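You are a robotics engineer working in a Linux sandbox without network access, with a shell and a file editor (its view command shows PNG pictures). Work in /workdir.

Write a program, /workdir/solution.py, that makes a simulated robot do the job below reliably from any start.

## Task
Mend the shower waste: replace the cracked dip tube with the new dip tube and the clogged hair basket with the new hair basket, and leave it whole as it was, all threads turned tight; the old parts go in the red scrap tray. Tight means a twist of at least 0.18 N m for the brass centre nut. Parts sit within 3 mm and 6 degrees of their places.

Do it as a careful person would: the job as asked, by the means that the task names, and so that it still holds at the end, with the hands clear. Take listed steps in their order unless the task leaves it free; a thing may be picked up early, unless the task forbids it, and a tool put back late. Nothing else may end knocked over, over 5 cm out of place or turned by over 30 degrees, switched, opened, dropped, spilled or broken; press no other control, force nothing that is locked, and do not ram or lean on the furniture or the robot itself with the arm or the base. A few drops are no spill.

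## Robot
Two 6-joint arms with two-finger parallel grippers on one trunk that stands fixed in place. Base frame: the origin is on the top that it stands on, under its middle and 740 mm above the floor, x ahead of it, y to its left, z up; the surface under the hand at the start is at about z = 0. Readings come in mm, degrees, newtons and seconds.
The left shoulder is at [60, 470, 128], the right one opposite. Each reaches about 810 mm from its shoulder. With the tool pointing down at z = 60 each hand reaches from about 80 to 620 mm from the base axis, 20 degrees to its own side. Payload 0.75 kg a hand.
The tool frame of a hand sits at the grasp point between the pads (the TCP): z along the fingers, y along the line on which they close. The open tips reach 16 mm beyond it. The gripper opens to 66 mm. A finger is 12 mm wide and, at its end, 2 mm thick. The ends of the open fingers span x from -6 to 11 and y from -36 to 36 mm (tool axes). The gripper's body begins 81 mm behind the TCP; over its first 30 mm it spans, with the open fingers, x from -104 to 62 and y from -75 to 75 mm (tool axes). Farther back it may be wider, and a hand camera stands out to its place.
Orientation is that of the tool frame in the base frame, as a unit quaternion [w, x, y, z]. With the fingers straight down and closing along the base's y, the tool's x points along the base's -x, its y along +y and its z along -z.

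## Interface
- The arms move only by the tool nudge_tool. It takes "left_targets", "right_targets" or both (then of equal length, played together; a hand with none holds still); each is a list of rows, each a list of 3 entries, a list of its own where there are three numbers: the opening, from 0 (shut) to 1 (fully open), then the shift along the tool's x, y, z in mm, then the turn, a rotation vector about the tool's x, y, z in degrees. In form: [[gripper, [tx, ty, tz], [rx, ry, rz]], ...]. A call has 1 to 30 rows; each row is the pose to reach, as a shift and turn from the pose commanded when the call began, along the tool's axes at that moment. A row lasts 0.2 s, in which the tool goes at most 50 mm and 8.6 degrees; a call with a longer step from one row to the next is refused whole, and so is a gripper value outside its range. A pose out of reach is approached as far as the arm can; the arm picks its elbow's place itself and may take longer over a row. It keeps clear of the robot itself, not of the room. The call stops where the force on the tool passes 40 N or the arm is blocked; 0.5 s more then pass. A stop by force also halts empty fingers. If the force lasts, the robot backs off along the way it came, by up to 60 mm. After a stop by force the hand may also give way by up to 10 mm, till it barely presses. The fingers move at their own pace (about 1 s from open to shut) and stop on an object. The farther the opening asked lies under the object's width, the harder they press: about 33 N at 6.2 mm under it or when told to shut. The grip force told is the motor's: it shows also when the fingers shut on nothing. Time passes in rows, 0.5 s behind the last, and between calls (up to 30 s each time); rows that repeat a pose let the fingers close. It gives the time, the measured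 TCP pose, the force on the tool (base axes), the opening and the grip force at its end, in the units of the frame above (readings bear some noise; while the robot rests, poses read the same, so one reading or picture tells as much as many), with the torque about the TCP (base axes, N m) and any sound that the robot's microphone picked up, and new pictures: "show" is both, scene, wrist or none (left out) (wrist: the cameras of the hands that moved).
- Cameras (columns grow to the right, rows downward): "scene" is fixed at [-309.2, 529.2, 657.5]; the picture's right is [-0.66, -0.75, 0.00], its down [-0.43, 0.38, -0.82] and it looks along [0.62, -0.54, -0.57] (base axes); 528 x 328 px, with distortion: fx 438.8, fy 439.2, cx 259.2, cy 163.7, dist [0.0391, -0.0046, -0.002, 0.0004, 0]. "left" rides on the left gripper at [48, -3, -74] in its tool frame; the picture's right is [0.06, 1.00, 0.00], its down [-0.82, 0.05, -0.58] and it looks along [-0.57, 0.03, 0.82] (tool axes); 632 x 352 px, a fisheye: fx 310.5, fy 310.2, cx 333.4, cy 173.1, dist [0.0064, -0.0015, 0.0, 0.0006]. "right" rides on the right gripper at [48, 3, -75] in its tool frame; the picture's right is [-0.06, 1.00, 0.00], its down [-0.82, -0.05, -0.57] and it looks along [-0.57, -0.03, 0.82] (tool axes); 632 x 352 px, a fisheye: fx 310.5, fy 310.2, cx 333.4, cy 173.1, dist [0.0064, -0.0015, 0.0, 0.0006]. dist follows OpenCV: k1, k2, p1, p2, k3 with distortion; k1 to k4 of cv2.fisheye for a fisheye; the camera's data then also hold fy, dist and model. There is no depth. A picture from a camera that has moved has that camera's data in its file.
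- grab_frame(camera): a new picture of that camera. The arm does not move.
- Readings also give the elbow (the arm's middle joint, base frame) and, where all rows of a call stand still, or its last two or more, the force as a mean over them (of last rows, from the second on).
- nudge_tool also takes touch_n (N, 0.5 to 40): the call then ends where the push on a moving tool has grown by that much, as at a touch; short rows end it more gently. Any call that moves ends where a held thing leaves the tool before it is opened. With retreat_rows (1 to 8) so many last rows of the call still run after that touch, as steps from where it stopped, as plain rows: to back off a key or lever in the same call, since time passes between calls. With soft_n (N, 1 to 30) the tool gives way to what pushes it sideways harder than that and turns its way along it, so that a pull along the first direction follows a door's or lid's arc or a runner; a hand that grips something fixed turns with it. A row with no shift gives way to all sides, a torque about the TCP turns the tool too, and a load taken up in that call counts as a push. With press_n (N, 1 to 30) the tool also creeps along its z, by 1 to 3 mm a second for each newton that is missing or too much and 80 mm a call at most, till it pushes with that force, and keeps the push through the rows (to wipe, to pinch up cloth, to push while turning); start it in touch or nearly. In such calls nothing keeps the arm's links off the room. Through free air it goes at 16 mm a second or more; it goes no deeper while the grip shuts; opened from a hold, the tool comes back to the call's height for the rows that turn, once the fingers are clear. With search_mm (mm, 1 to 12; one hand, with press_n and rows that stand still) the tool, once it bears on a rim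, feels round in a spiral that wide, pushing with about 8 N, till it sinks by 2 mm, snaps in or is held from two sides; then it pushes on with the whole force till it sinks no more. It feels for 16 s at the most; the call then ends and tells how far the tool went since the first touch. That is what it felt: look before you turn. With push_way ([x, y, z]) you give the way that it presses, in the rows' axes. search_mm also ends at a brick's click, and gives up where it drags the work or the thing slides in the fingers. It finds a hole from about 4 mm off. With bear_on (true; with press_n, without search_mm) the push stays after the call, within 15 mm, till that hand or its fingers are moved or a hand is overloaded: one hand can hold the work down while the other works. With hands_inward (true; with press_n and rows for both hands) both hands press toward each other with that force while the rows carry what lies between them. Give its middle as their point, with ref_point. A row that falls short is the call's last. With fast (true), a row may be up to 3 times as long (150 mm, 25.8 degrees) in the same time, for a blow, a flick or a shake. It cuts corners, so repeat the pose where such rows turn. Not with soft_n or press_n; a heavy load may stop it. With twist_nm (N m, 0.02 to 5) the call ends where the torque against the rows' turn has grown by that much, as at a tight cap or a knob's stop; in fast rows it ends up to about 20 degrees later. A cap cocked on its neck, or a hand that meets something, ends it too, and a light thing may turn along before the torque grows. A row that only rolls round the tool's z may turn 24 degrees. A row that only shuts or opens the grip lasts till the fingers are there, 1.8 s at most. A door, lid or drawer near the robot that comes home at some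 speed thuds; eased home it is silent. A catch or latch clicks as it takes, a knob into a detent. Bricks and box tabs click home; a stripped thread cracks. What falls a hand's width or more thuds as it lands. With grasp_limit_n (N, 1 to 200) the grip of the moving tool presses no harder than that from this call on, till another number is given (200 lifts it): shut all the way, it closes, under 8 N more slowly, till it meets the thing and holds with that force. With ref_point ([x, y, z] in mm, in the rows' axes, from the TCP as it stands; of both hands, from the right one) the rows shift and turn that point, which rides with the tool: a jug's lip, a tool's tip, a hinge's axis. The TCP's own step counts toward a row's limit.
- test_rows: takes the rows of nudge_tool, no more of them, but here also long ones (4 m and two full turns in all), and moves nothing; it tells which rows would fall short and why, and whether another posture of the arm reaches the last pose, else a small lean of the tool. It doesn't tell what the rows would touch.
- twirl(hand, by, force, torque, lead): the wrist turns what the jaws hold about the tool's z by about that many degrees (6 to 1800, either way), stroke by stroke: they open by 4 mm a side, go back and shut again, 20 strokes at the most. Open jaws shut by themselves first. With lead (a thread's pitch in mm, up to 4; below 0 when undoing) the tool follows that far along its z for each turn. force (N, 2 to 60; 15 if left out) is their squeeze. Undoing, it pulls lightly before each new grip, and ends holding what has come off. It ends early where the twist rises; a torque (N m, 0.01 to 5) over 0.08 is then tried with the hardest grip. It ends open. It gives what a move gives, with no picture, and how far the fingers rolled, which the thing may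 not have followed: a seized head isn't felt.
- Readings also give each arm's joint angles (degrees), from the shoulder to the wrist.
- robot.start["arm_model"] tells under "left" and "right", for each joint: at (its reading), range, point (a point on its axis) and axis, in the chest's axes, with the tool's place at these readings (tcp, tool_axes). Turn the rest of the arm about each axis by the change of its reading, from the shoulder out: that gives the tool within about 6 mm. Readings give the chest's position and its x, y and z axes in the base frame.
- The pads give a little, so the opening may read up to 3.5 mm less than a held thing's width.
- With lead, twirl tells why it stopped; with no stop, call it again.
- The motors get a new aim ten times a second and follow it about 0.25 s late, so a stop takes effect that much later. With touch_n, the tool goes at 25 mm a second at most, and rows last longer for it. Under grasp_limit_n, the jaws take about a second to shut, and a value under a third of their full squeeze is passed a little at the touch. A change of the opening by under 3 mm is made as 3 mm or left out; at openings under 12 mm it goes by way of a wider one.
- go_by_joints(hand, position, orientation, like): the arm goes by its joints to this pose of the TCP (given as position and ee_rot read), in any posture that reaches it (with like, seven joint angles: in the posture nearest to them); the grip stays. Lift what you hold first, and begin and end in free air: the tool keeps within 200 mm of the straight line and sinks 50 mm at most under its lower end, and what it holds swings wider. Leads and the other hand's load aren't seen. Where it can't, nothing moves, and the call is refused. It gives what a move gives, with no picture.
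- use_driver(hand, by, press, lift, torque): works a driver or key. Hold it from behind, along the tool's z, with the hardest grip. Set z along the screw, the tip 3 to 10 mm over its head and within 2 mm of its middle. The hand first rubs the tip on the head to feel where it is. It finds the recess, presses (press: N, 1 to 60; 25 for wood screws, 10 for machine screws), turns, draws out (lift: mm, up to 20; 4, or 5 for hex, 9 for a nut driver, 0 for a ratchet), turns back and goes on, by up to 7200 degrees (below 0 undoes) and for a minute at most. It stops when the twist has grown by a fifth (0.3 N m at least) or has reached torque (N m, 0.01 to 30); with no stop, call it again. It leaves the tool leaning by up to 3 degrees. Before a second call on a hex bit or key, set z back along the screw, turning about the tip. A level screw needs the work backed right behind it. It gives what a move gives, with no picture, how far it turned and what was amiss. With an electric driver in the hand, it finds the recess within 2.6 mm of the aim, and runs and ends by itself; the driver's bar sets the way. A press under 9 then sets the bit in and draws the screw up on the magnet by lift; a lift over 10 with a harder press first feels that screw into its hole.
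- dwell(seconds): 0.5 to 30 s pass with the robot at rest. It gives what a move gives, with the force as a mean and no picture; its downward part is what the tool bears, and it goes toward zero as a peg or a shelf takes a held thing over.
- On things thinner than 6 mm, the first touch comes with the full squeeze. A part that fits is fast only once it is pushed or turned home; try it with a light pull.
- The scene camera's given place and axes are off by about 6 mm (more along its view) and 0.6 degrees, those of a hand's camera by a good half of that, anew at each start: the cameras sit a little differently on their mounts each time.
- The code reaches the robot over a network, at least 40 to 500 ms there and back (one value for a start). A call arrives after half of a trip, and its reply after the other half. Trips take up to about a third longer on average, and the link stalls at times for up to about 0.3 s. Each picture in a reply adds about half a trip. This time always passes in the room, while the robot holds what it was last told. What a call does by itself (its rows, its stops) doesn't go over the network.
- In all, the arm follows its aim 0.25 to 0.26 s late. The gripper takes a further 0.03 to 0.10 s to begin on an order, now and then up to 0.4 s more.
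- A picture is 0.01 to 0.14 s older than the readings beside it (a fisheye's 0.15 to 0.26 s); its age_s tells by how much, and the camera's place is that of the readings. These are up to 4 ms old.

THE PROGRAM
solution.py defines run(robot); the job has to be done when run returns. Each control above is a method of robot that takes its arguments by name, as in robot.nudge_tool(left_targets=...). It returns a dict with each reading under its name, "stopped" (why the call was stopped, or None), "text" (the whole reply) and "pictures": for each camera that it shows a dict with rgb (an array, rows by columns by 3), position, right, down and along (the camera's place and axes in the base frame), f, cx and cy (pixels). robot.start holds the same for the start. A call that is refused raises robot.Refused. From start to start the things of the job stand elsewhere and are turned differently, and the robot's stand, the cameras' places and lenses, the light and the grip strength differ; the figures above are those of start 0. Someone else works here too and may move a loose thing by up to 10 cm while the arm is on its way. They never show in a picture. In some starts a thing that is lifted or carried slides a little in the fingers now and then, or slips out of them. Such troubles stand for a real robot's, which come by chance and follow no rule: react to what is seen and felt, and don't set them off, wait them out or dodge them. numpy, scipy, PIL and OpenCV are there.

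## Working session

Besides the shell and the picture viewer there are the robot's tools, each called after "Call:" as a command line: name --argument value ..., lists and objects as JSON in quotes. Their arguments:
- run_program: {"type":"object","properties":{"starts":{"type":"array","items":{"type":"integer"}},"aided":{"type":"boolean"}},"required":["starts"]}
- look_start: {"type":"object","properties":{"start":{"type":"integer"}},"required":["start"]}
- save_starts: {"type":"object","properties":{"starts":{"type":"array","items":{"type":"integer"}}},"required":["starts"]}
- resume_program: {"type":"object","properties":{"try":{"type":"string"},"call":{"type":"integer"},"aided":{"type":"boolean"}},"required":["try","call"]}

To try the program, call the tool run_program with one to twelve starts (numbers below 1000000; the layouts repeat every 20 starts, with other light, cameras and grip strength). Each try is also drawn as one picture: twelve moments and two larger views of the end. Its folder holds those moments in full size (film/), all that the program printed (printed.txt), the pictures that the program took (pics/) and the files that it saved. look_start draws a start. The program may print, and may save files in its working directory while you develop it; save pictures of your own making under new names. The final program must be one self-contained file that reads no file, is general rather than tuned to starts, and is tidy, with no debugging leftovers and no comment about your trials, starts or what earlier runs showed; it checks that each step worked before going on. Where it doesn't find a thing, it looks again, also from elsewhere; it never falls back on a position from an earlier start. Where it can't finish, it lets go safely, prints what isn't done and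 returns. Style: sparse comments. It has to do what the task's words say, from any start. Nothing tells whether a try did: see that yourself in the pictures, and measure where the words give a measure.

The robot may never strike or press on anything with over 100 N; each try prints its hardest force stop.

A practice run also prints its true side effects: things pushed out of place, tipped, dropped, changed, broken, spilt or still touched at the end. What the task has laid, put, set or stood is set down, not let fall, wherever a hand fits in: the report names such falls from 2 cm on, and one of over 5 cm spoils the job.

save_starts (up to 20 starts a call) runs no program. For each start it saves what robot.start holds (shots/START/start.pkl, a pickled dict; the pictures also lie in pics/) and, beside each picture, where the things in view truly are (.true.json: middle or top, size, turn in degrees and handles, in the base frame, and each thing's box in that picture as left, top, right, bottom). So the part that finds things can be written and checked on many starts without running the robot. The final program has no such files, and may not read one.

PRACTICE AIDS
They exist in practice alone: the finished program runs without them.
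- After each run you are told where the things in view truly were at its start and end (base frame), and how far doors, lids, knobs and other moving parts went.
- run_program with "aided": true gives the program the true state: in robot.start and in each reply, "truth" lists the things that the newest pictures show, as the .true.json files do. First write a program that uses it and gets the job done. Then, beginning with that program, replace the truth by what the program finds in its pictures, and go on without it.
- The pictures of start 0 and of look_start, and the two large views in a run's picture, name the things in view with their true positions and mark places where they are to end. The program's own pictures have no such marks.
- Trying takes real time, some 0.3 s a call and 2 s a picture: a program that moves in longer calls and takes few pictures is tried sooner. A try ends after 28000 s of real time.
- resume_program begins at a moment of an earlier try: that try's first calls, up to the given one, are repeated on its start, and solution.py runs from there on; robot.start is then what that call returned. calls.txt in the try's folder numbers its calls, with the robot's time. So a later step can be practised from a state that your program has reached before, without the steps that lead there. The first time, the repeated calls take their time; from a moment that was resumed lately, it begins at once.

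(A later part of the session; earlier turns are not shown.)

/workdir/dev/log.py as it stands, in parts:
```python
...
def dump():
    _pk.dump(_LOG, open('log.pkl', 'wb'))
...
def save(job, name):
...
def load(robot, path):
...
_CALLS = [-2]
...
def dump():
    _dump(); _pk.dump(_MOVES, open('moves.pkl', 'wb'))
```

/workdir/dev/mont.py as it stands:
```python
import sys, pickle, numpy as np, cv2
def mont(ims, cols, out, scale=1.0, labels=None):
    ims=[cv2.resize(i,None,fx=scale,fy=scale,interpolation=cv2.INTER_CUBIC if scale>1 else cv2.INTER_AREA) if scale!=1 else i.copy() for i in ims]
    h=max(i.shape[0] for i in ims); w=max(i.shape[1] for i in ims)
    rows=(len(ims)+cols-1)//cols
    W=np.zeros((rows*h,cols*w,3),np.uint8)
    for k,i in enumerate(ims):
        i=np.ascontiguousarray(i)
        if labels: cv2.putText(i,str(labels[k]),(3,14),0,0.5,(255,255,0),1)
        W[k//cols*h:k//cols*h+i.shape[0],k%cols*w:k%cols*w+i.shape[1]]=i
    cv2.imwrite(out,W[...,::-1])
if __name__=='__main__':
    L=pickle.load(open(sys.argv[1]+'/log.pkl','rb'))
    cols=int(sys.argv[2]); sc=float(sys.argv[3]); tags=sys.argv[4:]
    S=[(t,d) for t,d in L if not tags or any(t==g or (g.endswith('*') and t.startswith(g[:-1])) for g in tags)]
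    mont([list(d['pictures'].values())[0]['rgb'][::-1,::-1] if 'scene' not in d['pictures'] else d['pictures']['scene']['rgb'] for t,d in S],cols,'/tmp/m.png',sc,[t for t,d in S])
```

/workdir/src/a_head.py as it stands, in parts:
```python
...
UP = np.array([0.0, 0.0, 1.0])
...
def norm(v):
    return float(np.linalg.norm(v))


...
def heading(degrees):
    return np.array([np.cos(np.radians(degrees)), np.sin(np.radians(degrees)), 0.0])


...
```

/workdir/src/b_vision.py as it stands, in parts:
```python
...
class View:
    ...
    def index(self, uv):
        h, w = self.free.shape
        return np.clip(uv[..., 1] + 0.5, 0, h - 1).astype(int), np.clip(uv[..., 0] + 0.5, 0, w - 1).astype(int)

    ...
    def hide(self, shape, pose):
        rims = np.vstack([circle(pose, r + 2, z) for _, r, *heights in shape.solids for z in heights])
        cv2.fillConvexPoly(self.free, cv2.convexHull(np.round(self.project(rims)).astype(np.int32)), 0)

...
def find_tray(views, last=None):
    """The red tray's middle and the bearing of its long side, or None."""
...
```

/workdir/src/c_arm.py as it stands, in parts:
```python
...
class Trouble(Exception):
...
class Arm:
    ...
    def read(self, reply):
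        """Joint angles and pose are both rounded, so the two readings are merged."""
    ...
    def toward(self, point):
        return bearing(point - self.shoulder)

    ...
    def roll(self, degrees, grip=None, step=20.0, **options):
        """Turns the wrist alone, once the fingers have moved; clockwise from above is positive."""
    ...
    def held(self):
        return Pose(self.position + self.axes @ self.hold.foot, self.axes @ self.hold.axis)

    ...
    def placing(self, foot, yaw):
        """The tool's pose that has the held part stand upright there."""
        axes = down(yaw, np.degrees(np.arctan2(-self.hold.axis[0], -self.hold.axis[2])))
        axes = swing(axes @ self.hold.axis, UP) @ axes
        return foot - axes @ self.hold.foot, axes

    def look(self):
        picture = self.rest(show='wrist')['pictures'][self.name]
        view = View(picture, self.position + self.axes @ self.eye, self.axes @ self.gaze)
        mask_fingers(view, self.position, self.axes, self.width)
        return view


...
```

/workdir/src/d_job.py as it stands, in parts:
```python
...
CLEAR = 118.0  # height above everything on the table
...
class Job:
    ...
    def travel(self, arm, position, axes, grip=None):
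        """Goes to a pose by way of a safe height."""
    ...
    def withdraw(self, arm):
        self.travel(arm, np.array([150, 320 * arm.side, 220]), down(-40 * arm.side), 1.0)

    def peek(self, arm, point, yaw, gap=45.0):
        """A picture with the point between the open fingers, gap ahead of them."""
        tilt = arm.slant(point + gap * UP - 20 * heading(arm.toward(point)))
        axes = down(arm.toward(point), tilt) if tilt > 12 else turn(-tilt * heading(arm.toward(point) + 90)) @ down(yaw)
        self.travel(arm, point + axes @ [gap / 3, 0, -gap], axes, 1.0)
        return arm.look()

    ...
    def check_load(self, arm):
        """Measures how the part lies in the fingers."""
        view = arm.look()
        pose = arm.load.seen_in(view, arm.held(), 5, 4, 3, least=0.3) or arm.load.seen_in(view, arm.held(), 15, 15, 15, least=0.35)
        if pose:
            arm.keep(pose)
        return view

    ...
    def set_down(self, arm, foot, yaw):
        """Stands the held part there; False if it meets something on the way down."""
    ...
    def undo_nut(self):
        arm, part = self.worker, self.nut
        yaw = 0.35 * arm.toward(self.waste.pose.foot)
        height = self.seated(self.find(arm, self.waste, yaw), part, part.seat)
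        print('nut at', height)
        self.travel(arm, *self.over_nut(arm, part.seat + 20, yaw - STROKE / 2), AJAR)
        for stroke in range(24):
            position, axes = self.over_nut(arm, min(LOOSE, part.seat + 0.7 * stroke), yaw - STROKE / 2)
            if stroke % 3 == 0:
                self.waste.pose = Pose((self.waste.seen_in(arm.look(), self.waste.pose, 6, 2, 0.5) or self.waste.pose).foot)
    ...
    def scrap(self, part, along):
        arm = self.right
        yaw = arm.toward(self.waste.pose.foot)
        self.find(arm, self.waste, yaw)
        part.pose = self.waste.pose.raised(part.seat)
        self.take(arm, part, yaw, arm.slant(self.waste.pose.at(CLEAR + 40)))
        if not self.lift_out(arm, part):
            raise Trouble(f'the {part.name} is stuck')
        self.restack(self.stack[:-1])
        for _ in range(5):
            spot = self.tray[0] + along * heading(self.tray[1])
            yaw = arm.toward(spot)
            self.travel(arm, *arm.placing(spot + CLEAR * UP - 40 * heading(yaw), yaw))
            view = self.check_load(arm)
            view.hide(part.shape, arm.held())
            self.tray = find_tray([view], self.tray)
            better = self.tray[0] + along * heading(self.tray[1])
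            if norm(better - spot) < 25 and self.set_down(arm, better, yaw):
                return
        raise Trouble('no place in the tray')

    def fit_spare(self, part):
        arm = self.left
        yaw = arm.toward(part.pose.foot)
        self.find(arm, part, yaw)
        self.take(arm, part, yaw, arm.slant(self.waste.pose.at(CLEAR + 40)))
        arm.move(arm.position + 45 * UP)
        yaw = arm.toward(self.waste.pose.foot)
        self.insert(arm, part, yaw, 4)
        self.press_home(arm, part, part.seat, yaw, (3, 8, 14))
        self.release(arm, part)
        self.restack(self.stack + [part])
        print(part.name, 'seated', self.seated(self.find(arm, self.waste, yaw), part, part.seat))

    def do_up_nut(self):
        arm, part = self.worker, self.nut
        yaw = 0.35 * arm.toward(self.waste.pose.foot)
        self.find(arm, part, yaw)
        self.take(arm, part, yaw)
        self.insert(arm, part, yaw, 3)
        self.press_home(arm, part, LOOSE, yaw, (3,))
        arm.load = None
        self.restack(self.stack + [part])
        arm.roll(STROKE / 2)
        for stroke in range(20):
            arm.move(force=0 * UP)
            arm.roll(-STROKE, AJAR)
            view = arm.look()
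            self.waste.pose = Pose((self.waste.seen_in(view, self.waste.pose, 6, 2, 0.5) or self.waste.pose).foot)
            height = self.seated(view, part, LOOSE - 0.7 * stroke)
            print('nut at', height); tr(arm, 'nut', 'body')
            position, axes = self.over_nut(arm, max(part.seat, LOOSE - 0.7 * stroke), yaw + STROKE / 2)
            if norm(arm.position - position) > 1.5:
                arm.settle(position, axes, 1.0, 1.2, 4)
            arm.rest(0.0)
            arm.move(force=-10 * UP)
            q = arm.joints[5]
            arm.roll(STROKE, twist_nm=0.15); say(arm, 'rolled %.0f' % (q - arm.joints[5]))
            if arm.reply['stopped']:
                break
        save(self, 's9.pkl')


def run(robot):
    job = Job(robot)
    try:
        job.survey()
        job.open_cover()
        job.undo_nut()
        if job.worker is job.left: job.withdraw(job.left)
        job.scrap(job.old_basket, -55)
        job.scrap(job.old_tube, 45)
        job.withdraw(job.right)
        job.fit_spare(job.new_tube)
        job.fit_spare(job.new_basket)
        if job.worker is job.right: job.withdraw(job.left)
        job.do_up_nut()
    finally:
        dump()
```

```bash
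cd /workdir; cat dev/log.py; cat dev/mk.sh; cat dev/show.py; cat dev/vis.py
```

```text
import pickle as _pk, time as _tm
np.set_printoptions(precision=1, suppress=True, linewidth=200)
_LOG = []
_look = Arm.look
def _logged(self):
    v = _look(self)
    d = self.reply
    _LOG.append(dict(t=d['time_s'], hand=self.name, picture=d['pictures'][self.name], eye=v.eye, axes=v.axes, free=np.packbits(v.free), position=self.position, tool=self.axes, width=self.width, truth=d.get('truth'), fits=[]))
    v.entry = _LOG[-1]
    return v
Arm.look = _logged
_fit = View.fit
def _fitted(self, shape, prior, *a, **k):
    p = _fit(self, shape, prior, *a, **k)
    if hasattr(self, 'entry'): self.entry['fits'].append((shape.edges, shape.solids, p.foot, p.axis, p.score, p.seen, prior.foot, self.eye, self.axes))
    return p
View.fit = _fitted
def dump():
    _pk.dump(_LOG, open('log.pkl', 'wb'))
def tr(arm, *names):
    for t in arm.reply.get('truth', []):
        if 'centre' in t and any(n in t['name'] for n in names): print('     T', t['name'], t['centre'], 'yaw', t['yaw'], 'tilt', t['tilt'], t['foot_top_z'])
def say(arm, tag=''):
    d = arm.reply
    x = [l for l in d['text'].split('\n') if not l.startswith(('time_s', 'left_', 'right_', 'chest', 'left joints', 'right joints', 'truth'))]
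    print(f"{d['time_s']:.0f} {arm.name[0]} {tag}", arm.position, 'F', d[arm.name + '_force'], 'Tz', d[arm.name + '_wrist_torque'][2], 'w', arm.width, d['stopped'] or '', *x)
def save(job, name):
    def plain(x):
        if isinstance(x, Pose): return ('Pose', x.foot, x.axis)
        if isinstance(x, (Thing, Arm)): return ('ref', next(k for k, v in vars(job).items() if v is x))
        if isinstance(x, list): return [plain(y) for y in x]
        return x
    st = {k: plain(getattr(job, k)) for k in ('stack', 'tray', 'room', 'worker', 'helper')}
    for k, v in vars(job).items():
        if isinstance(v, Thing): st[k + '.pose'] = plain(v.pose)
    for k in ('left', 'right'):
        for a in ('offsets', 'eye', 'gaze', 'lead', 'grip', 'load', 'hold'): st[k + '.' + a] = plain(getattr(getattr(job, k), a))
    _pk.dump((st, job.left.robot.start['arm_model']), open(name, 'wb'))
    print('saved', name, 'at', max(a.reply['time_s'] for a in job.arms), 'call', _CALLS[0])
def load(robot, path):
    st, model = _pk.load(open(path, 'rb'))
    global camera_mount
    camera_mount = lambda *a: (None, None, 1)
    robot.start.setdefault('pictures', {}).update(left=None, right=None)
    robot.start['arm_model'] = model
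    job = Job(robot)
    def rich(x):
        if isinstance(x, tuple) and isinstance(x[0], str): return Pose(*x[1:]) if x[0] == 'Pose' else getattr(job, x[1])
        return [rich(y) for y in x] if isinstance(x, list) else x
    for k, v in st.items():
        o, _, a = k.rpartition('.'); setattr(getattr(job, o) if o else job, a, rich(v))
    for a in job.arms: a.read(robot.start)
    job.restack(job.stack)
    return job
_CALLS = [-2]
_read = Arm.read
_LAST = [None]
def _counted(self, reply):
    if reply is not _LAST[0] and reply['time_s'] > 0 and reply is not getattr(self, 'reply', None):
        _CALLS[0] = max(_CALLS[0], 0) + 1
        x = [l for l in reply['text'].split('\n') if not l.startswith(('time_s', 'left_', 'right_', 'chest', 'left joints', 'right joints', 'truth')) and l.strip()]
        if x: print('  !', _CALLS[0], reply['time_s'], self.name, ' | '.join(x)[:200])
    _LAST[0] = reply
    return _read(self, reply)
Arm.read = _counted
def _trace(cls, name):
    f = getattr(cls, name)
    def g(self, *a, **k):
        tag = ' '.join(getattr(x, 'name', '') for x in a if hasattr(x, 'name'))
        print('%d t%.0f %s %s' % (_CALLS[0], _LAST[0]['time_s'], name, tag))
        return f(self, *a, **k)
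    setattr(cls, name, g)
for _n in 'search take park insert hold_down open_cover undo_nut scrap fit_spare do_up_nut close_cover'.split():
    if hasattr(Job, _n): _trace(Job, _n)
_MOVES = []
_send = Arm.send
def _sent(self, aims, **k):
    q0 = self.joints
    r = _send(self, aims, **k)
    _MOVES.append((self.name, r['time_s'], q0, self.solve(*aims[-1], self.joints - self.offsets) + self.offsets, self.joints, self.position))
    return r
Arm.send = _sent
_dump = dump
def dump():
    _dump(); _pk.dump(_MOVES, open('moves.pkl', 'wb'))
#!/bin/bash
# usage: dev/mk.sh file...  -> solution.py from src parts a..c plus the given files
cd /workdir; cat src/a_head.py src/b_vision.py src/c_arm.py "$@" > solution.py; python3 -m py_compile solution.py
# usage: show.py rundir cols scale [indices|a:b] [-c]
exec(open('/workdir/dev/vis.py').read())
def entries(run): return pickle.load(open(run+'/log.pkl','rb'))
def view_of(e):
    v=View(e['picture'],e['eye'],e['axes']); v.free=np.unpackbits(e['free'])[:v.free.size].reshape(v.free.shape); return v
def drawn(e,sc=1,crop=False,fits=True):
    v=view_of(e); items=[]
    for f in e['fits'][-4:] if fits else []:
        v.eye,v.axes=f[7:9]; items.append((Shape(f[0],f[1]),Pose(f[2],f[3])))
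    return overlay(v,items,sc=sc,crop=crop,mask=False)
if __name__=='__main__':
    L=entries(sys.argv[1]); a=[x for x in sys.argv[4:] if x[0]!='-' or x[1].isdigit()]; idx=[]
    for x in a: idx+= list(range(len(L)))[slice(*[int(y) if y else None for y in x.split(':')])] if ':' in x else [int(x)%len(L)]
    idx=idx or range(len(L))
    mont([drawn(L[i],float(sys.argv[3]),'-c' in sys.argv,'-n' not in sys.argv) for i in idx],int(sys.argv[2]),'/tmp/m.png',1,['%d %s t%.0f %s'%(i,L[i]['hand'][0],L[i]['t'],' '.join('%.2f/%.1f'%(f[4],f[5]) for f in L[i]['fits'][-4:])) for i in idx])
import sys,pickle,time,json,glob; sys.path.insert(0,'/workdir/dev')
exec(open('/workdir/src/a_head.py').read()+open('/workdir/src/b_vision.py').read()+open('/workdir/src/c_arm.py').read())
from mont import mont
from cam import draw
np.set_printoptions(precision=2,suppress=True,linewidth=170)
def tool(d,h):
    q=d[h+'_ee_rot']; return np.array(d[h+'_position']),Rotation.from_quat([q[1],q[2],q[3],q[0]]).as_matrix()
def overlay(v,items,sc=2,g=.8,crop=True,mask=True,pad=15):
    im=(255*(v.rgb/255.)**g).astype(np.uint8)
    if mask: im[v.free==0]=im[v.free==0]*.7+np.array([0,0,60])
    im=cv2.resize(im,None,fx=sc,fy=sc,interpolation=cv2.INTER_CUBIC); U=[]
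    for (sh,p),col in zip(items,[(255,0,255),(255,255,0),(0,255,255),(255,0,0)]):
        pts,_,_=v.outline(sh,p,pitch=6); uv=v.project(p.foot+pts@swing(UP,p.axis).T); draw(im,uv,col,sc,True); U.append(uv)
    if crop and U:
        U=np.vstack(U); lo=(np.clip(U.min(0)-pad,0,[600,320])*sc).astype(int); hi=(np.maximum(U.max(0)+pad,30)*sc).astype(int); im=im[lo[1]:hi[1],lo[0]:hi[0]]
    return im[::-1,::-1]
def start_truth(st):
    out={}
    for f in glob.glob(f'/workdir/shots/{st%20}/pics/*.true.json'):
        for t in json.load(open(f))['things']:
            if 'centre' in t: out[t['name']]=t
    return out
```

```bash
cd /workdir; dev/mk.sh src/d_job.py dev/log.py
```

```text
(no output)
```

Call:
run_program --starts '[0]' --aided true

```text
start 0: the program crashed; ended at 389 s after 175 calls; force stops 0; side effects: sw tube old is still touched; picture: runs/028_start0/film.png
truly, at the start (base frame, mm): shower waste body middle [285.0, -32.0, 45.0], turned -95.0 degrees; new dip tube middle [269.0, 302.0, 28.0], turned -171.0 degrees; new hair basket middle [263.0, 166.0, 19.0], turned -88.0 degrees; chrome waste cover middle [275.0, -31.0, 90.0], turned -95.0 degrees; cracked dip tube middle [275.0, -31.0, 42.0], turned -95.0 degrees; red scrap tray top [252.0, -283.0, 4.0], turned -108.0 degrees; waste spares tray middle [275.0, 235.0, 19.0], turned -90.0 degrees; red scrap tray middle [252.0, -283.0, 14.0], turned -108.0 degrees; shower waste leaflet middle [533.0, -51.0, 133.0], turned -90.0 degrees
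truly, at the end (base frame, mm): shower waste body middle [285.0, -33.0, 45.0], turned -94.0 degrees; new dip tube middle [269.0, 302.0, 28.0], turned -171.0 degrees; new hair basket middle [263.0, 166.0, 19.0], turned -88.0 degrees; brass centre nut middle [141.0, -109.0, 7.0], turned -129.0 degrees; chrome waste cover middle [64.0, -200.0, 23.0], turned -95.0 degrees; cracked dip tube middle [270.0, -316.0, 151.0], turned -122.0 degrees; clogged hair basket middle [208.0, -264.0, 19.0], turned -105.0 degrees; red scrap tray top [252.0, -283.0, 4.0], turned -108.0 degrees; red scrap tray middle [252.0, -283.0, 14.0], turned -108.0 degrees; waste spares tray middle [275.0, 235.0, 19.0], turned -90.0 degrees; tap grease tub middle [430.0, -560.0, 20.0], turned -110.0 degrees; shower waste leaflet middle [533.0, -51.0, 133.0], turned -90.0 degrees; thread tape reel middle [410.0, 560.0, 8.0], turned -90.0 degrees
34 t94 open_cover 
37 t102 hold_down left
50 t127 take right cover
  ! 60 141.3 right heard: pop
64 t153 park right
73 t169 undo_nut 
nut at 76.27951949143605
123 t296 park right
132 t314 scrap clogged basket
135 t320 take right clogged basket
158 t358 scrap cracked tube
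161 t364 take right cracked tube
Traceback (most recent call last):
  File "solution.py", line 987, in run
    job.scrap(job.old_tube, 45)
    ~~~~~~~~~^^^^^^^^^^^^^^^^^^
  File "solution.py", line 1067, in g
    return f(self, *a, **k)
  File "solution.py", line 932, in scrap
    better = self.tray[0] + along * heading(self.tray[1])
             ~~~~~~~~~^^^
TypeError: 'NoneType' object is not subscriptable
```

View /workdir/runs/028_start0/film.png

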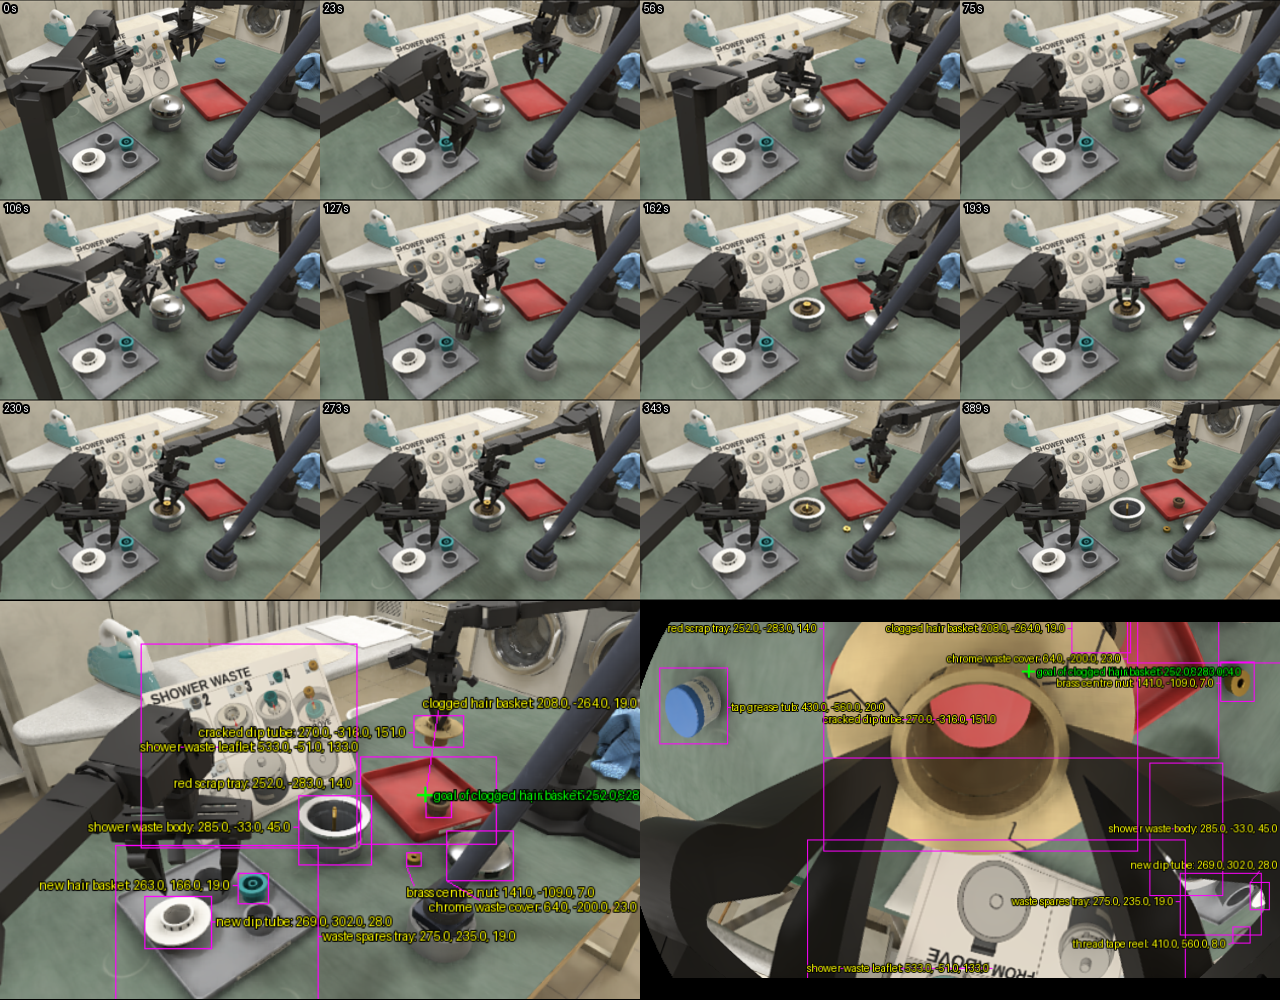

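```bash
cd /workdir; python3 dev/show.py runs/028_start0 3 1 -9: ; cat runs/028_start0/calls.txt | tail -45 | cut -c1-160
```

```text
131 312.3 s nudge_tool
132 314.0 s nudge_tool
133 316.0 s nudge_tool
134 319.2 s nudge_tool
135 320.2 s nudge_tool
136 322.2 s nudge_tool
137 323.6 s nudge_tool
138 325.0 s nudge_tool
139 326.5 s nudge_tool
140 327.9 s nudge_tool
141 328.9 s nudge_tool
142 331.2 s nudge_tool
143 332.6 s nudge_tool
144 333.6 s nudge_tool
145 335.7 s nudge_tool
146 337.1 s nudge_tool
147 338.5 s nudge_tool
148 342.5 s nudge_tool
149 343.5 s nudge_tool
150 345.9 s nudge_tool
151 347.5 s nudge_tool
152 348.5 s nudge_tool
153 351.0 s nudge_tool
154 352.8 s nudge_tool
155 354.2 s nudge_tool
156 355.4 s nudge_tool
157 356.6 s nudge_tool
158 358.2 s nudge_tool
159 360.1 s nudge_tool
160 363.5 s nudge_tool
161 364.5 s nudge_tool
162 366.5 s nudge_tool
163 367.9 s nudge_tool
164 369.4 s nudge_tool
165 370.8 s nudge_tool
166 372.2 s nudge_tool
167 373.2 s nudge_tool
168 375.5 s nudge_tool
169 376.9 s nudge_tool
170 377.9 s nudge_tool
171 380.1 s nudge_tool
172 381.6 s nudge_tool
173 383.4 s nudge_tool
174 387.2 s nudge_tool
175 388.2 s nudge_tool
```

```bash
cd /workdir; ls shots; ls shots/3/pics; cat shots/3/pics/000_scene.json; cat > /tmp/a.py <<'E'
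exec(open('/workdir/dev/vis.py').read())
ims=[pickle.load(open(f'/workdir/shots/{s}/start.pkl','rb'))['pictures']['scene']['rgb'] for s in range(20)]
mont([cv2.resize(i,(396,246),interpolation=cv2.INTER_AREA) for i in ims],4,'/tmp/m.png',1,[str(s) for s in range(20)])
print(pickle.load(open(f'/workdir/shots/3/start.pkl','rb'))['pictures']['scene'].keys(), pickle.load(open(f'/workdir/shots/3/start.pkl','rb'))['pictures']['left'].keys())
E
python3 /tmp/a.py
```

```text
0
1
10
11
12
13
14
15
16
17
18
19
2
3
4
5
6
7
8
9
000_left.json
000_left.png
000_left.true.json
000_right.json
000_right.png
000_right.true.json
000_scene.json
000_scene.png
000_scene.true.json
{"position": [-157.6, -784.7, 1067.1], "right": [0.8896, -0.4568, 0.0], "down": [-0.3331, -0.6486, -0.6844], "along": [0.3126, 0.6088, -0.7291], "f": 438.8, "cx": 259.2, "cy": 163.7, "fy": 439.2, "dist": [0.0391, -0.0046, -0.002, 0.0004, 0], "model": "radial", "age_s": 0.023}dict_keys(['position', 'right', 'down', 'along', 'f', 'cx', 'cy', 'fy', 'dist', 'model', 'age_s', 'rgb']) dict_keys(['position', 'right', 'down', 'along', 'f', 'cx', 'cy', 'fy', 'dist', 'model', 'age_s', 'rgb'])
```

View /tmp/m.png

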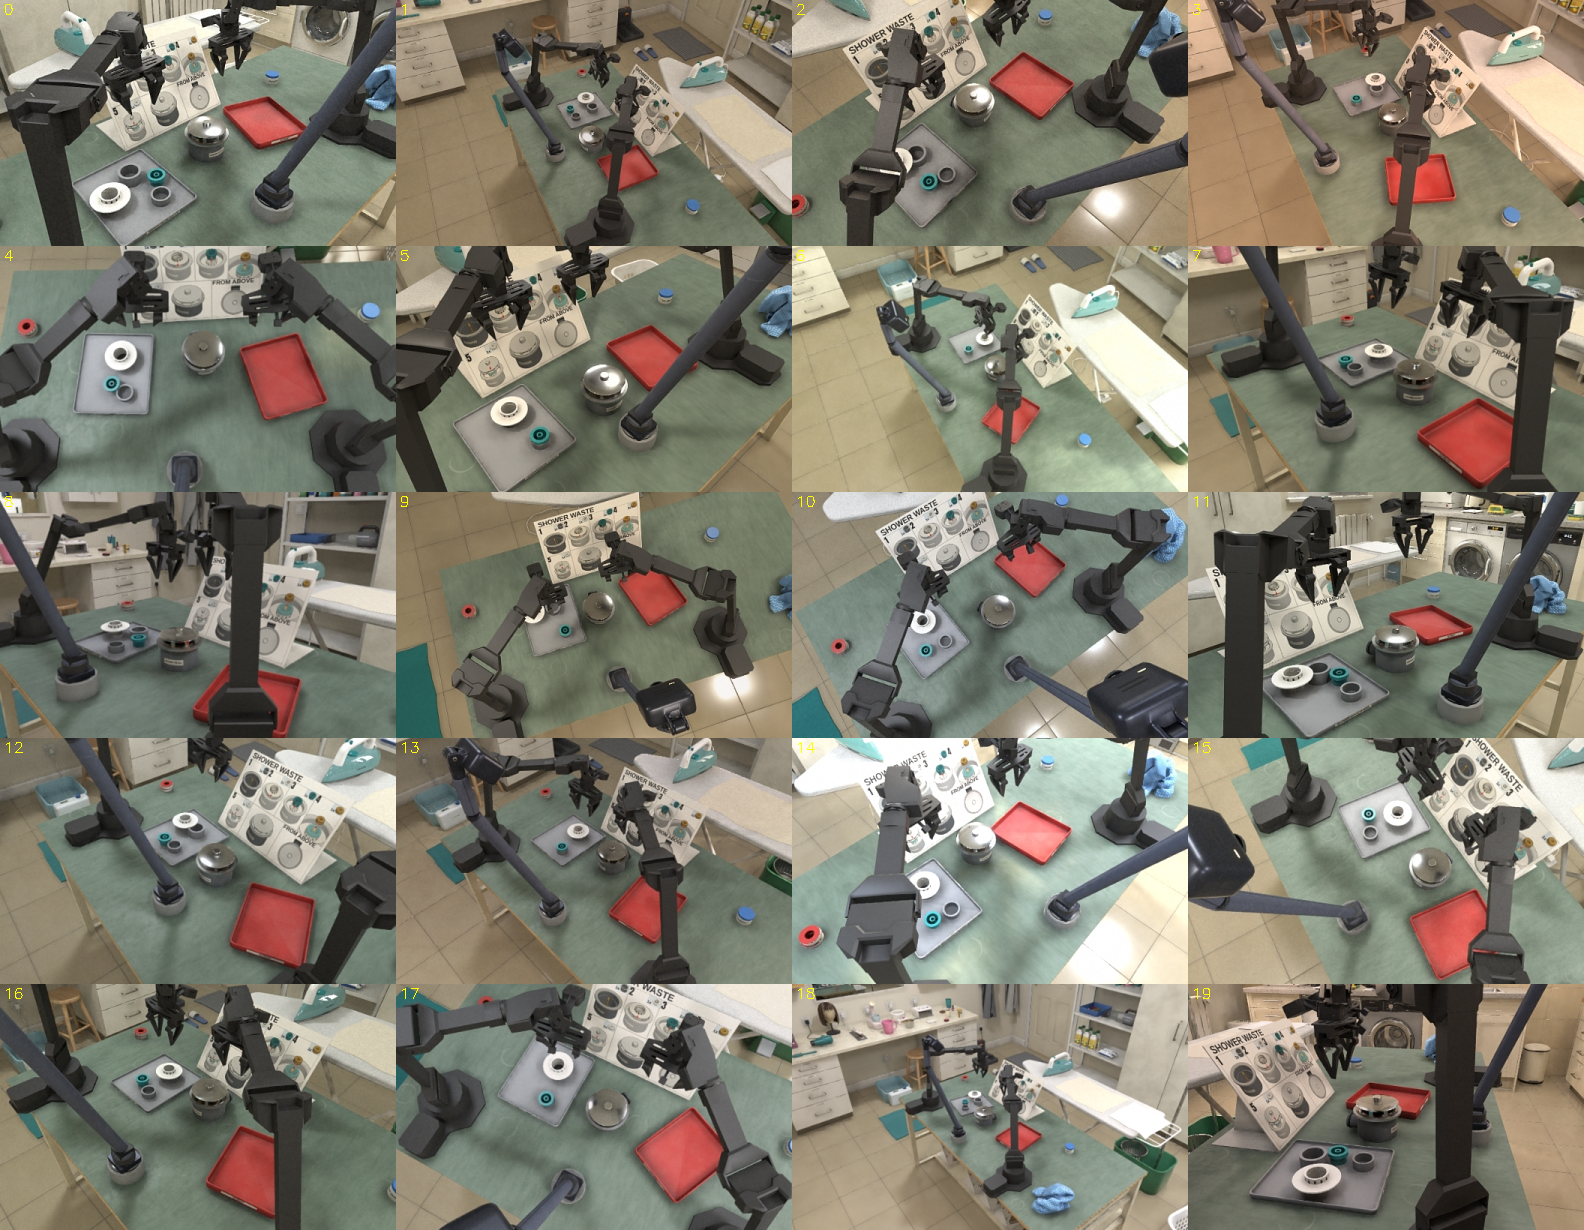

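```bash
cd /workdir; python3 - <<'E'
s=open('src/d_job.py').read()
a=s.index("        for _ in range(5):\n            spot = self.tray[0]"); b=s.index("    def fit_spare")
s=s[:a]+'''        for attempt in range(6):
            spot = self.tray[0] + along * heading(self.tray[1])
            yaw = arm.toward(spot)
            aside = 2.4 * part.shape.radius * (-1) ** attempt * heading(yaw - 90)
            self.travel(arm, *arm.placing(spot + CLEAR * UP + aside - 40 * heading(yaw), yaw))
            view = self.check_load(arm)
            view.hide(part.shape, arm.held())
            tray = find_tray([view], self.tray)
            print('tray', self.tray, tray)
            self.tray = tray or self.tray
            better = self.tray[0] + along * heading(self.tray[1])
            if tray and norm(better - spot) < 25 and self.set_down(arm, better, yaw):
                return
        raise Trouble('no place in the tray')

'''+s[b:]
a=s.index("def run(robot)")
s=s[:a]+'''    def steps(self):
        return [('find the parts', self.survey), ('take off the cover', self.open_cover), ('undo the nut', self.undo_nut),
                ('scrap the clogged basket', lambda: self.scrap(self.old_basket, -55)),
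                ('scrap the cracked tube', lambda: self.scrap(self.old_tube, 45)),
                ('fit the new tube', lambda: self.fit_spare(self.new_tube)),
                ('fit the new basket', lambda: self.fit_spare(self.new_basket)),
                ('tighten the nut', self.do_up_nut)]


def run(robot):
    job = Job(robot)
    for _, step in job.steps():
        step()
'''
s=s.replace("\n\n\n    def steps","\n\n    def steps")
s=s.replace("        save(self, 's9.pkl')\n","")
s=s.replace('''    def peek(self''','''    def use(self, arm):
        """Clears the other arm out of the way."""
        other = self.left if arm is self.right else self.right
        if norm(other.position - HOME * [1, other.side, 1]) > 30:
            self.withdraw(other)
        return arm

    def peek(self''')
s=s.replace("np.array([150, 320 * arm.side, 220])","HOME * [1, arm.side, 1]")
s=s.replace("TIP = ","HOME = np.array([150.0, 320.0, 220.0])\nTIP = ")
s=s.replace("        arm = self.right\n","        arm = self.use(self.right)\n").replace("        arm = self.left\n","        arm = self.use(self.left)\n")
s=s.replace("arm, part = self.worker, self.nut","arm, part = self.use(self.worker), self.nut")
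open('src/d_job.py','w').write(s)
s=open('dev/log.py').read()
s+='''
_RESUME = None
_steps = Job.steps
def _saving(self):
    def wrap(k, f):
        def g():
            if k and not (_RESUME and k == _RESUME[1]): save(self, 's%d.pkl' % k)
            try: return f()
            finally: dump()
        return g
    return [(n, wrap(k, f)) for k, (n, f) in enumerate(_steps(self))][_RESUME[1] if _RESUME else 0:_STOP]
Job.steps = _saving
_STOP = None
def resume(path, k):
    global _RESUME, Job
    _RESUME = path, k
    real = Job
    def fake(robot):
        global Job
        Job = real
        return load(robot, '/workdir/runs/%s/s%d.pkl' % (path, k))
    Job = fake
'''
s=s.replace("print('saved', name, 'at', max(a.reply['time_s'] for a in job.arms), 'call', _CALLS[0])","print('[%s call %d]' % (name, _CALLS[0]))")
open('dev/log.py','w').write(s)
E
cat > dev/b.sh <<'E'
#!/bin/bash
# dev build: dev/b.sh ["python line to append"]
cd /workdir; echo "$1" > /tmp/extra.py; dev/mk.sh src/d_job.py dev/log.py /tmp/extra.py
E
chmod +x dev/b.sh; dev/b.sh
```

```text
(no output)
```

Call:
run_program --starts '[0]' --aided true

```text
start 0: the program ran to its end; ended at 669 s after 329 calls; force stops 0; side effects: sw nut is still touched; picture: runs/029_start0/film.png
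truly, at the start (base frame, mm): shower waste body middle [285.0, -32.0, 45.0], turned -95.0 degrees; new dip tube middle [269.0, 302.0, 28.0], turned -171.0 degrees; new hair basket middle [263.0, 166.0, 19.0], turned -88.0 degrees; chrome waste cover middle [275.0, -31.0, 90.0], turned -95.0 degrees; cracked dip tube middle [275.0, -31.0, 42.0], turned -95.0 degrees; red scrap tray top [252.0, -283.0, 4.0], turned -108.0 degrees; waste spares tray middle [275.0, 235.0, 19.0], turned -90.0 degrees; red scrap tray middle [252.0, -283.0, 14.0], turned -108.0 degrees; shower waste leaflet middle [533.0, -51.0, 133.0], turned -90.0 degrees
truly, at the end (base frame, mm): shower waste body middle [285.0, -32.0, 45.0], turned -95.0 degrees; new dip tube middle [275.0, -31.0, 42.0], turned 161.0 degrees; new hair basket middle [275.0, -31.0, 60.0], turned -99.0 degrees; brass centre nut middle [275.0, -31.0, 82.0], turned -90.0 degrees; chrome waste cover middle [64.0, -199.0, 23.0], turned -97.0 degrees; cracked dip tube middle [294.0, -290.0, 28.0], turned -122.0 degrees; clogged hair basket middle [200.0, -258.0, 19.0], turned -107.0 degrees; red scrap tray top [252.0, -283.0, 4.0], turned -108.0 degrees; shower waste leaflet middle [533.0, -51.0, 133.0], turned -90.0 degrees; red scrap tray middle [252.0, -283.0, 14.0], turned -108.0 degrees; waste spares tray middle [275.0, 235.0, 19.0], turned -90.0 degrees
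.0, 89.0]
     T brass centre nut [275.0, -31.0, 88.0] yaw -114.0 tilt 0 [81.0, 95.0]
570 r rolled -199 [283.1 -33.1  99.2] F [-1.3, -6.0, 16.5] Tz 0.05 w 25.7 
nut at 80.89532134159866
     T shower waste body [285.0, -32.0, 45.0] yaw -95.0 tilt 0 [0.0, 89.0]
     T brass centre nut [275.0, -31.0, 87.0] yaw 47.0 tilt 0 [80.0, 94.0]
585 r rolled -199 [283.4 -32.4  98.6] F [0.7, -0.7, 18.1] Tz 0.04 w 25.2 
nut at 80.1420587278952
     T shower waste body [286.0, -32.0, 45.0] yaw -95.0 tilt 0 [0.0, 89.0]
     T brass centre nut [275.0, -31.0, 87.0] yaw -153.0 tilt 0 [80.0, 94.0]
597 r rolled -199 [282.9 -31.5  98.3] F [-1.0, -1.2, 14.2] Tz 0.03 w 25.7 
nut at 79.55956483720016
     T shower waste body [286.0, -32.0, 45.0] yaw -95.0 tilt 0 [0.0, 89.0]
     T brass centre nut [275.0, -31.0, 86.0] yaw 7.0 tilt 0 [79.0, 93.0]
608 r rolled -199 [282.7 -32.1  98. ] F [1.2, 2.6, 17.0] Tz 0.05 w 25.7 
nut at 78.72461240382597
     T shower waste body [285.0, -32.0, 45.0] yaw -95.0 tilt 0 [0.0, 89.0]
     T brass centre nut [275.0, -31.0, 85.0] yaw 169.0 tilt 0 [78.0, 92.0]
620 r rolled -199 [282.7 -31.9  97.2] F [1.2, 2.5, 17.0] Tz 0.02 w 25.2 
nut at 77.94487768904828
     T shower waste body [285.0, -32.0, 45.0] yaw -95.0 tilt 0 [0.0, 89.0]
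     T brass centre nut [275.0, -31.0, 85.0] yaw -32.0 tilt 0 [78.0, 92.0]
631 r rolled -199 [283.  -32.3  97.3] F [1.3, 3.7, 16.5] Tz 0.01 w 25.7 
nut at 77.38047044030192
     T shower waste body [285.0, -32.0, 45.0] yaw -95.0 tilt 0 [0.0, 89.0]
     T brass centre nut [275.0, -31.0, 84.0] yaw 128.0 tilt 0 [77.0, 91.0]
645 r rolled -199 [282.8 -32.6  95.5] F [0.3, 0.1, 15.1] Tz 0.05 w 25.5 
nut at 76.5295755374286
     T shower waste body [285.0, -32.0, 45.0] yaw -95.0 tilt 0 [0.0, 89.0]
     T brass centre nut [275.0, -31.0, 83.0] yaw -71.0 tilt 0 [76.0, 90.0]
656 r rolled -199 [282.5 -31.7  95.2] F [0.9, 0.2, 13.1] Tz 0.02 w 25.2 
nut at 75.85520671728949
     T shower waste body [285.0, -32.0, 45.0] yaw -95.0 tilt 0 [0.0, 89.0]
     T brass centre nut [275.0, -31.0, 83.0] yaw 89.0 tilt 0 [76.0, 90.0]
  ! 329 669.3 right stopped in row 10 (right hand): the torque grew by the amount asked; the commanded pose is now the measured one
669 r rolled -189 [283.  -33.   92.5] F [-0.3, 1.1, -0.9] Tz -0.12 w 25.5 stopped in row 10 (right hand): the torque grew by the amount asked; the commanded pose is now the measured one stopped in row 10 (right hand): the torque grew by the amount asked; the commanded pose is now the measured one
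```

```bash
cd /workdir; cut -c1-170 runs/029_start0/printed.txt | head -70; ls runs/029_start0
```

```text
[s1.pkl call 34]
34 t95 open_cover 
37 t103 hold_down left
47 t123 take right cover
  ! 55 134.5 right heard: pop
59 t146 park right
[s2.pkl call 68]
68 t162 undo_nut 
nut at 76.01639179774308
116 t285 park right
[s3.pkl call 125]
125 t304 scrap clogged basket
128 t310 take right clogged basket
tray (array([ 268., -288.,    4.]), np.float64(-18.0)) (array([ 260., -276.,    4.]), np.float64(-21.0))
[s4.pkl call 149]
149 t346 scrap cracked tube
152 t352 take right cracked tube
tray (array([ 260., -276.,    4.]), np.float64(-21.0)) (array([ 260., -276.,    4.]), np.float64(-18.0))
[s5.pkl call 176]
176 t394 fit_spare new tube
181 t404 take left new tube
187 t414 insert left new tube
new tube seated 20.26322635015416
[s6.pkl call 200]
200 t436 fit_spare new basket
203 t443 take left new basket
209 t452 insert left new basket
new basket seated 45.28446436219423
[s7.pkl call 228]
228 t481 do_up_nut 
232 t493 take right nut
237 t501 insert right nut
nut at 83.75938174138469
     T shower waste body [286.0, -32.0, 45.0] yaw -95.0 tilt 0 [0.0, 89.0]
     T brass centre nut [275.0, -31.0, 90.0] yaw 126.0 tilt 0 [83.0, 97.0]
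531 r rolled -199 [283.  -32.1 101.2] F [1.1, 1.2, 12.4] Tz 0.01 w 25.7 
nut at 82.93502357357174
     T shower waste body [285.0, -32.0, 45.0] yaw -95.0 tilt 0 [0.0, 89.0]
     T brass centre nut [275.0, -31.0, 90.0] yaw -73.0 tilt 0 [83.0, 97.0]
543 r rolled -199 [282.9 -32.4 101.6] F [-1.4, -1.2, 14.1] Tz 0.01 w 25.2 
nut at 82.15366554235308
     T shower waste body [285.0, -32.0, 45.0] yaw -95.0 tilt 0 [0.0, 89.0]
     T brass centre nut [275.0, -31.0, 89.0] yaw 87.0 tilt 0 [82.0, 96.0]
556 r rolled -199 [283.1 -33.2 101.4] F [-0.4, -0.2, 17.0] Tz 0.01 w 25.7 
nut at 81.57087390304977
     T shower waste body [285.0, -32.0, 45.0] yaw -95.0 tilt 0 [0.0, 89.0]
     T brass centre nut [275.0, -31.0, 88.0] yaw -114.0 tilt 0 [81.0, 95.0]
570 r rolled -199 [283.1 -33.1  99.2] F [-1.3, -6.0, 16.5] Tz 0.05 w 25.7 
nut at 80.89532134159866
     T shower waste body [285.0, -32.0, 45.0] yaw -95.0 tilt 0 [0.0, 89.0]
     T brass centre nut [275.0, -31.0, 87.0] yaw 47.0 tilt 0 [80.0, 94.0]
585 r rolled -199 [283.4 -32.4  98.6] F [0.7, -0.7, 18.1] Tz 0.04 w 25.2 
nut at 80.1420587278952
     T shower waste body [286.0, -32.0, 45.0] yaw -95.0 tilt 0 [0.0, 89.0]
     T brass centre nut [275.0, -31.0, 87.0] yaw -153.0 tilt 0 [80.0, 94.0]
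597 r rolled -199 [282.9 -31.5  98.3] F [-1.0, -1.2, 14.2] Tz 0.03 w 25.7 
nut at 79.55956483720016
     T shower waste body [286.0, -32.0, 45.0] yaw -95.0 tilt 0 [0.0, 89.0]
     T brass centre nut [275.0, -31.0, 86.0] yaw 7.0 tilt 0 [79.0, 93.0]
608 r rolled -199 [282.7 -32.1  98. ] F [1.2, 2.6, 17.0] Tz 0.05 w 25.7 
nut at 78.72461240382597
     T shower waste body [285.0, -32.0, 45.0] yaw -95.0 tilt 0 [0.0, 89.0]
     T brass centre nut [275.0, -31.0, 85.0] yaw 169.0 tilt 0 [78.0, 92.0]
620 r rolled -199 [282.7 -31.9  97.2] F [1.2, 2.5, 17.0] Tz 0.02 w 25.2 
nut at 77.94487768904828
     T shower waste body [285.0, -32.0, 45.0] yaw -95.0 tilt 0 [0.0, 89.0]
     T brass centre nut [275.0, -31.0, 85.0] yaw -32.0 tilt 0 [78.0, 92.0]
631 r rolled -199 [283.  -32.3  97.3] F [1.3, 3.7, 16.5] Tz 0.01 w 25.7 
nut at 77.38047044030192
     T shower waste body [285.0, -32.0, 45.0] yaw -95.0 tilt 0 [0.0, 89.0]
calls.txt
film
film.png
log.pkl
moves.pkl
pics
printed.txt
s1.pkl
s2.pkl
s3.pkl
s4.pkl
s5.pkl
s6.pkl
s7.pkl
solution.py
```

View /workdir/runs/029_start0/film.png

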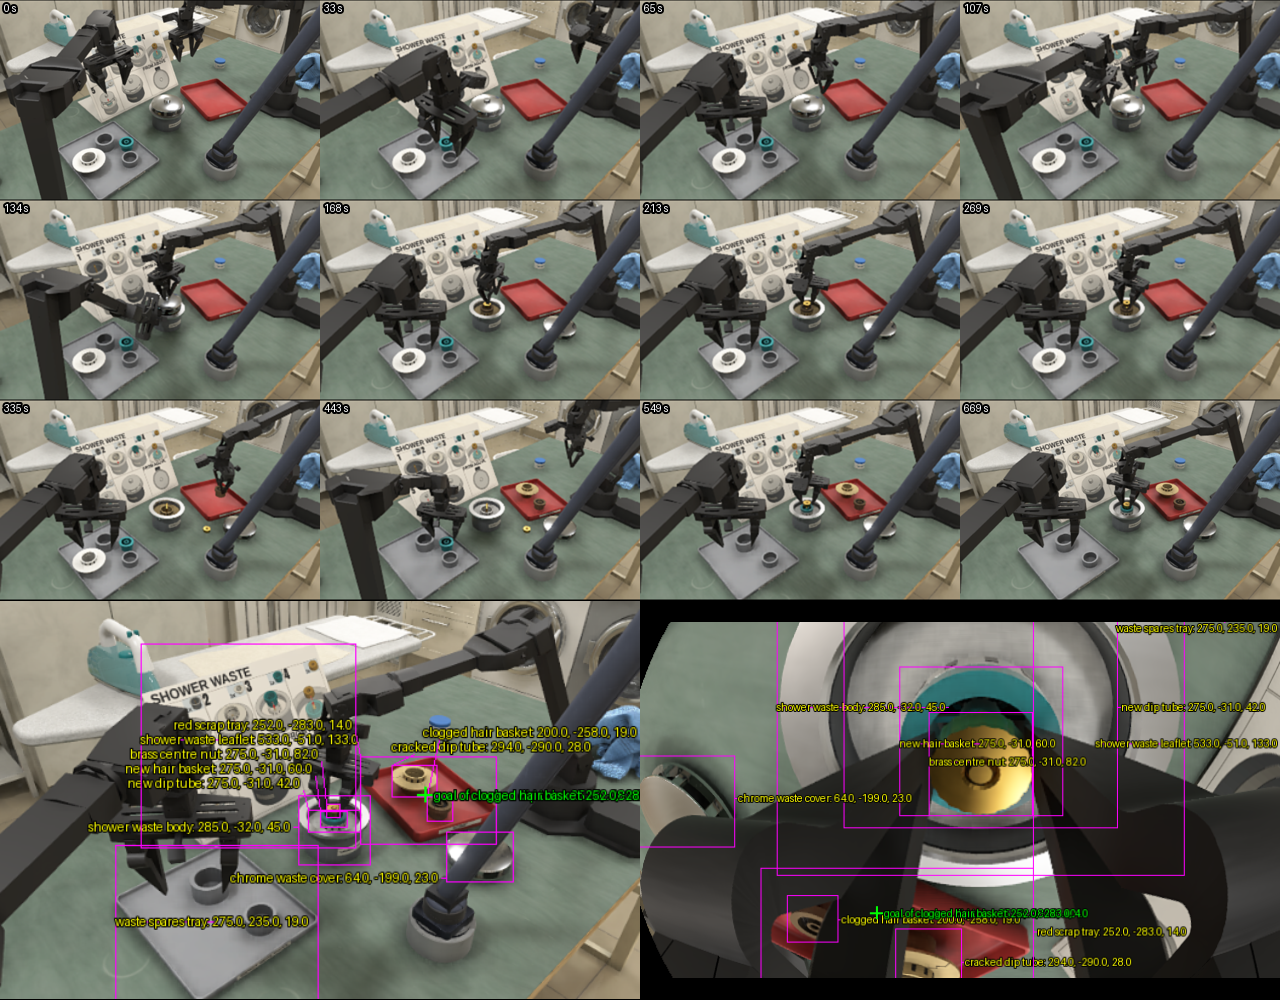

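```bash
cd /workdir; ls -l --time-style=full-iso runs/029_start0 | cut -c24-; python3 - <<'E'
import pickle
L=pickle.load(open('runs/029_start0/log.pkl','rb'))
print([t for t in L[-1]['truth'] if 'nut' in t['name']])
E
tail -8 runs/029_start0/calls.txt
cat > /tmp/extra.py <<'E'
def run(robot):
    job = load(robot, '/workdir/runs/029_start0/s7.pkl')
    arm = job.right; arm.grip = 0.0
    def rep(tag):
        arm.look()
        T = {t['name']: t for t in arm.reply['truth'] if 'centre' in t}
        n, b = T.get('brass centre nut'), T.get('shower waste body')
        print(tag, 'q %.1f' % arm.joints[5], 'z %.1f' % arm.position[2], 'Fz', arm.reply['right_force'][2], 'Tz', arm.reply['right_wrist_torque'][2], 'w', arm.width, arm.reply['right_gripper_force'], 'nut', n and n['yaw'], 'body', b and b['yaw'])
    rep('0')
    arm.roll(140); rep('140')
    for k in range(22):
        arm.roll(3); rep(str(143 + 3 * k))
    for k in range(14):
        arm.roll(-2); rep('back')
E
dev/mk.sh src/d_job.py dev/log.py /tmp/extra.py
```

```text
t     7419 1970-01-01 00:00:00.000000000 +0000 calls.txt
t     4096 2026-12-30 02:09:20.261015671 +0000 film
t  1628472 1970-01-01 00:00:00.000000000 +0000 film.png
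t 45375637 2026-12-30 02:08:27.197013135 +0000 log.pkl
t    49891 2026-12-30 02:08:27.211874428 +0000 moves.pkl
t     4096 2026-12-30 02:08:11.238815196 +0000 pics
t     4294 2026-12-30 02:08:27.175777744 +0000 printed.txt
t   231401 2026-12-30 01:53:23.342203889 +0000 s1.pkl
t   459577 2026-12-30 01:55:19.858820982 +0000 s2.pkl
t   459678 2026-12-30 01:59:00.492986043 +0000 s3.pkl
t   459771 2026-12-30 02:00:03.771534425 +0000 s4.pkl
t   459866 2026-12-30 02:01:06.395925512 +0000 s5.pkl
t   460005 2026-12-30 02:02:03.950627155 +0000 s6.pkl
t   460023 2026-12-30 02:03:06.521553783 +0000 s7.pkl
t    54424 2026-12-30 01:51:35.848823172 +0000 solution.py
[{'name': 'brass centre nut', 'centre': [275.0, -31.0, 83.0], 'size': [27.0, 27.0, 14.0], 'yaw': 89.0, 'tilt': 0, 'foot_top_z': [76.0, 90.0]}]
322 656.2 s nudge_tool
323 657.4 s nudge_tool
324 661.0 s nudge_tool
325 662.0 s nudge_tool
326 663.8 s nudge_tool
327 665.0 s nudge_tool
328 666.2 s nudge_tool
329 669.3 s nudge_tool
```

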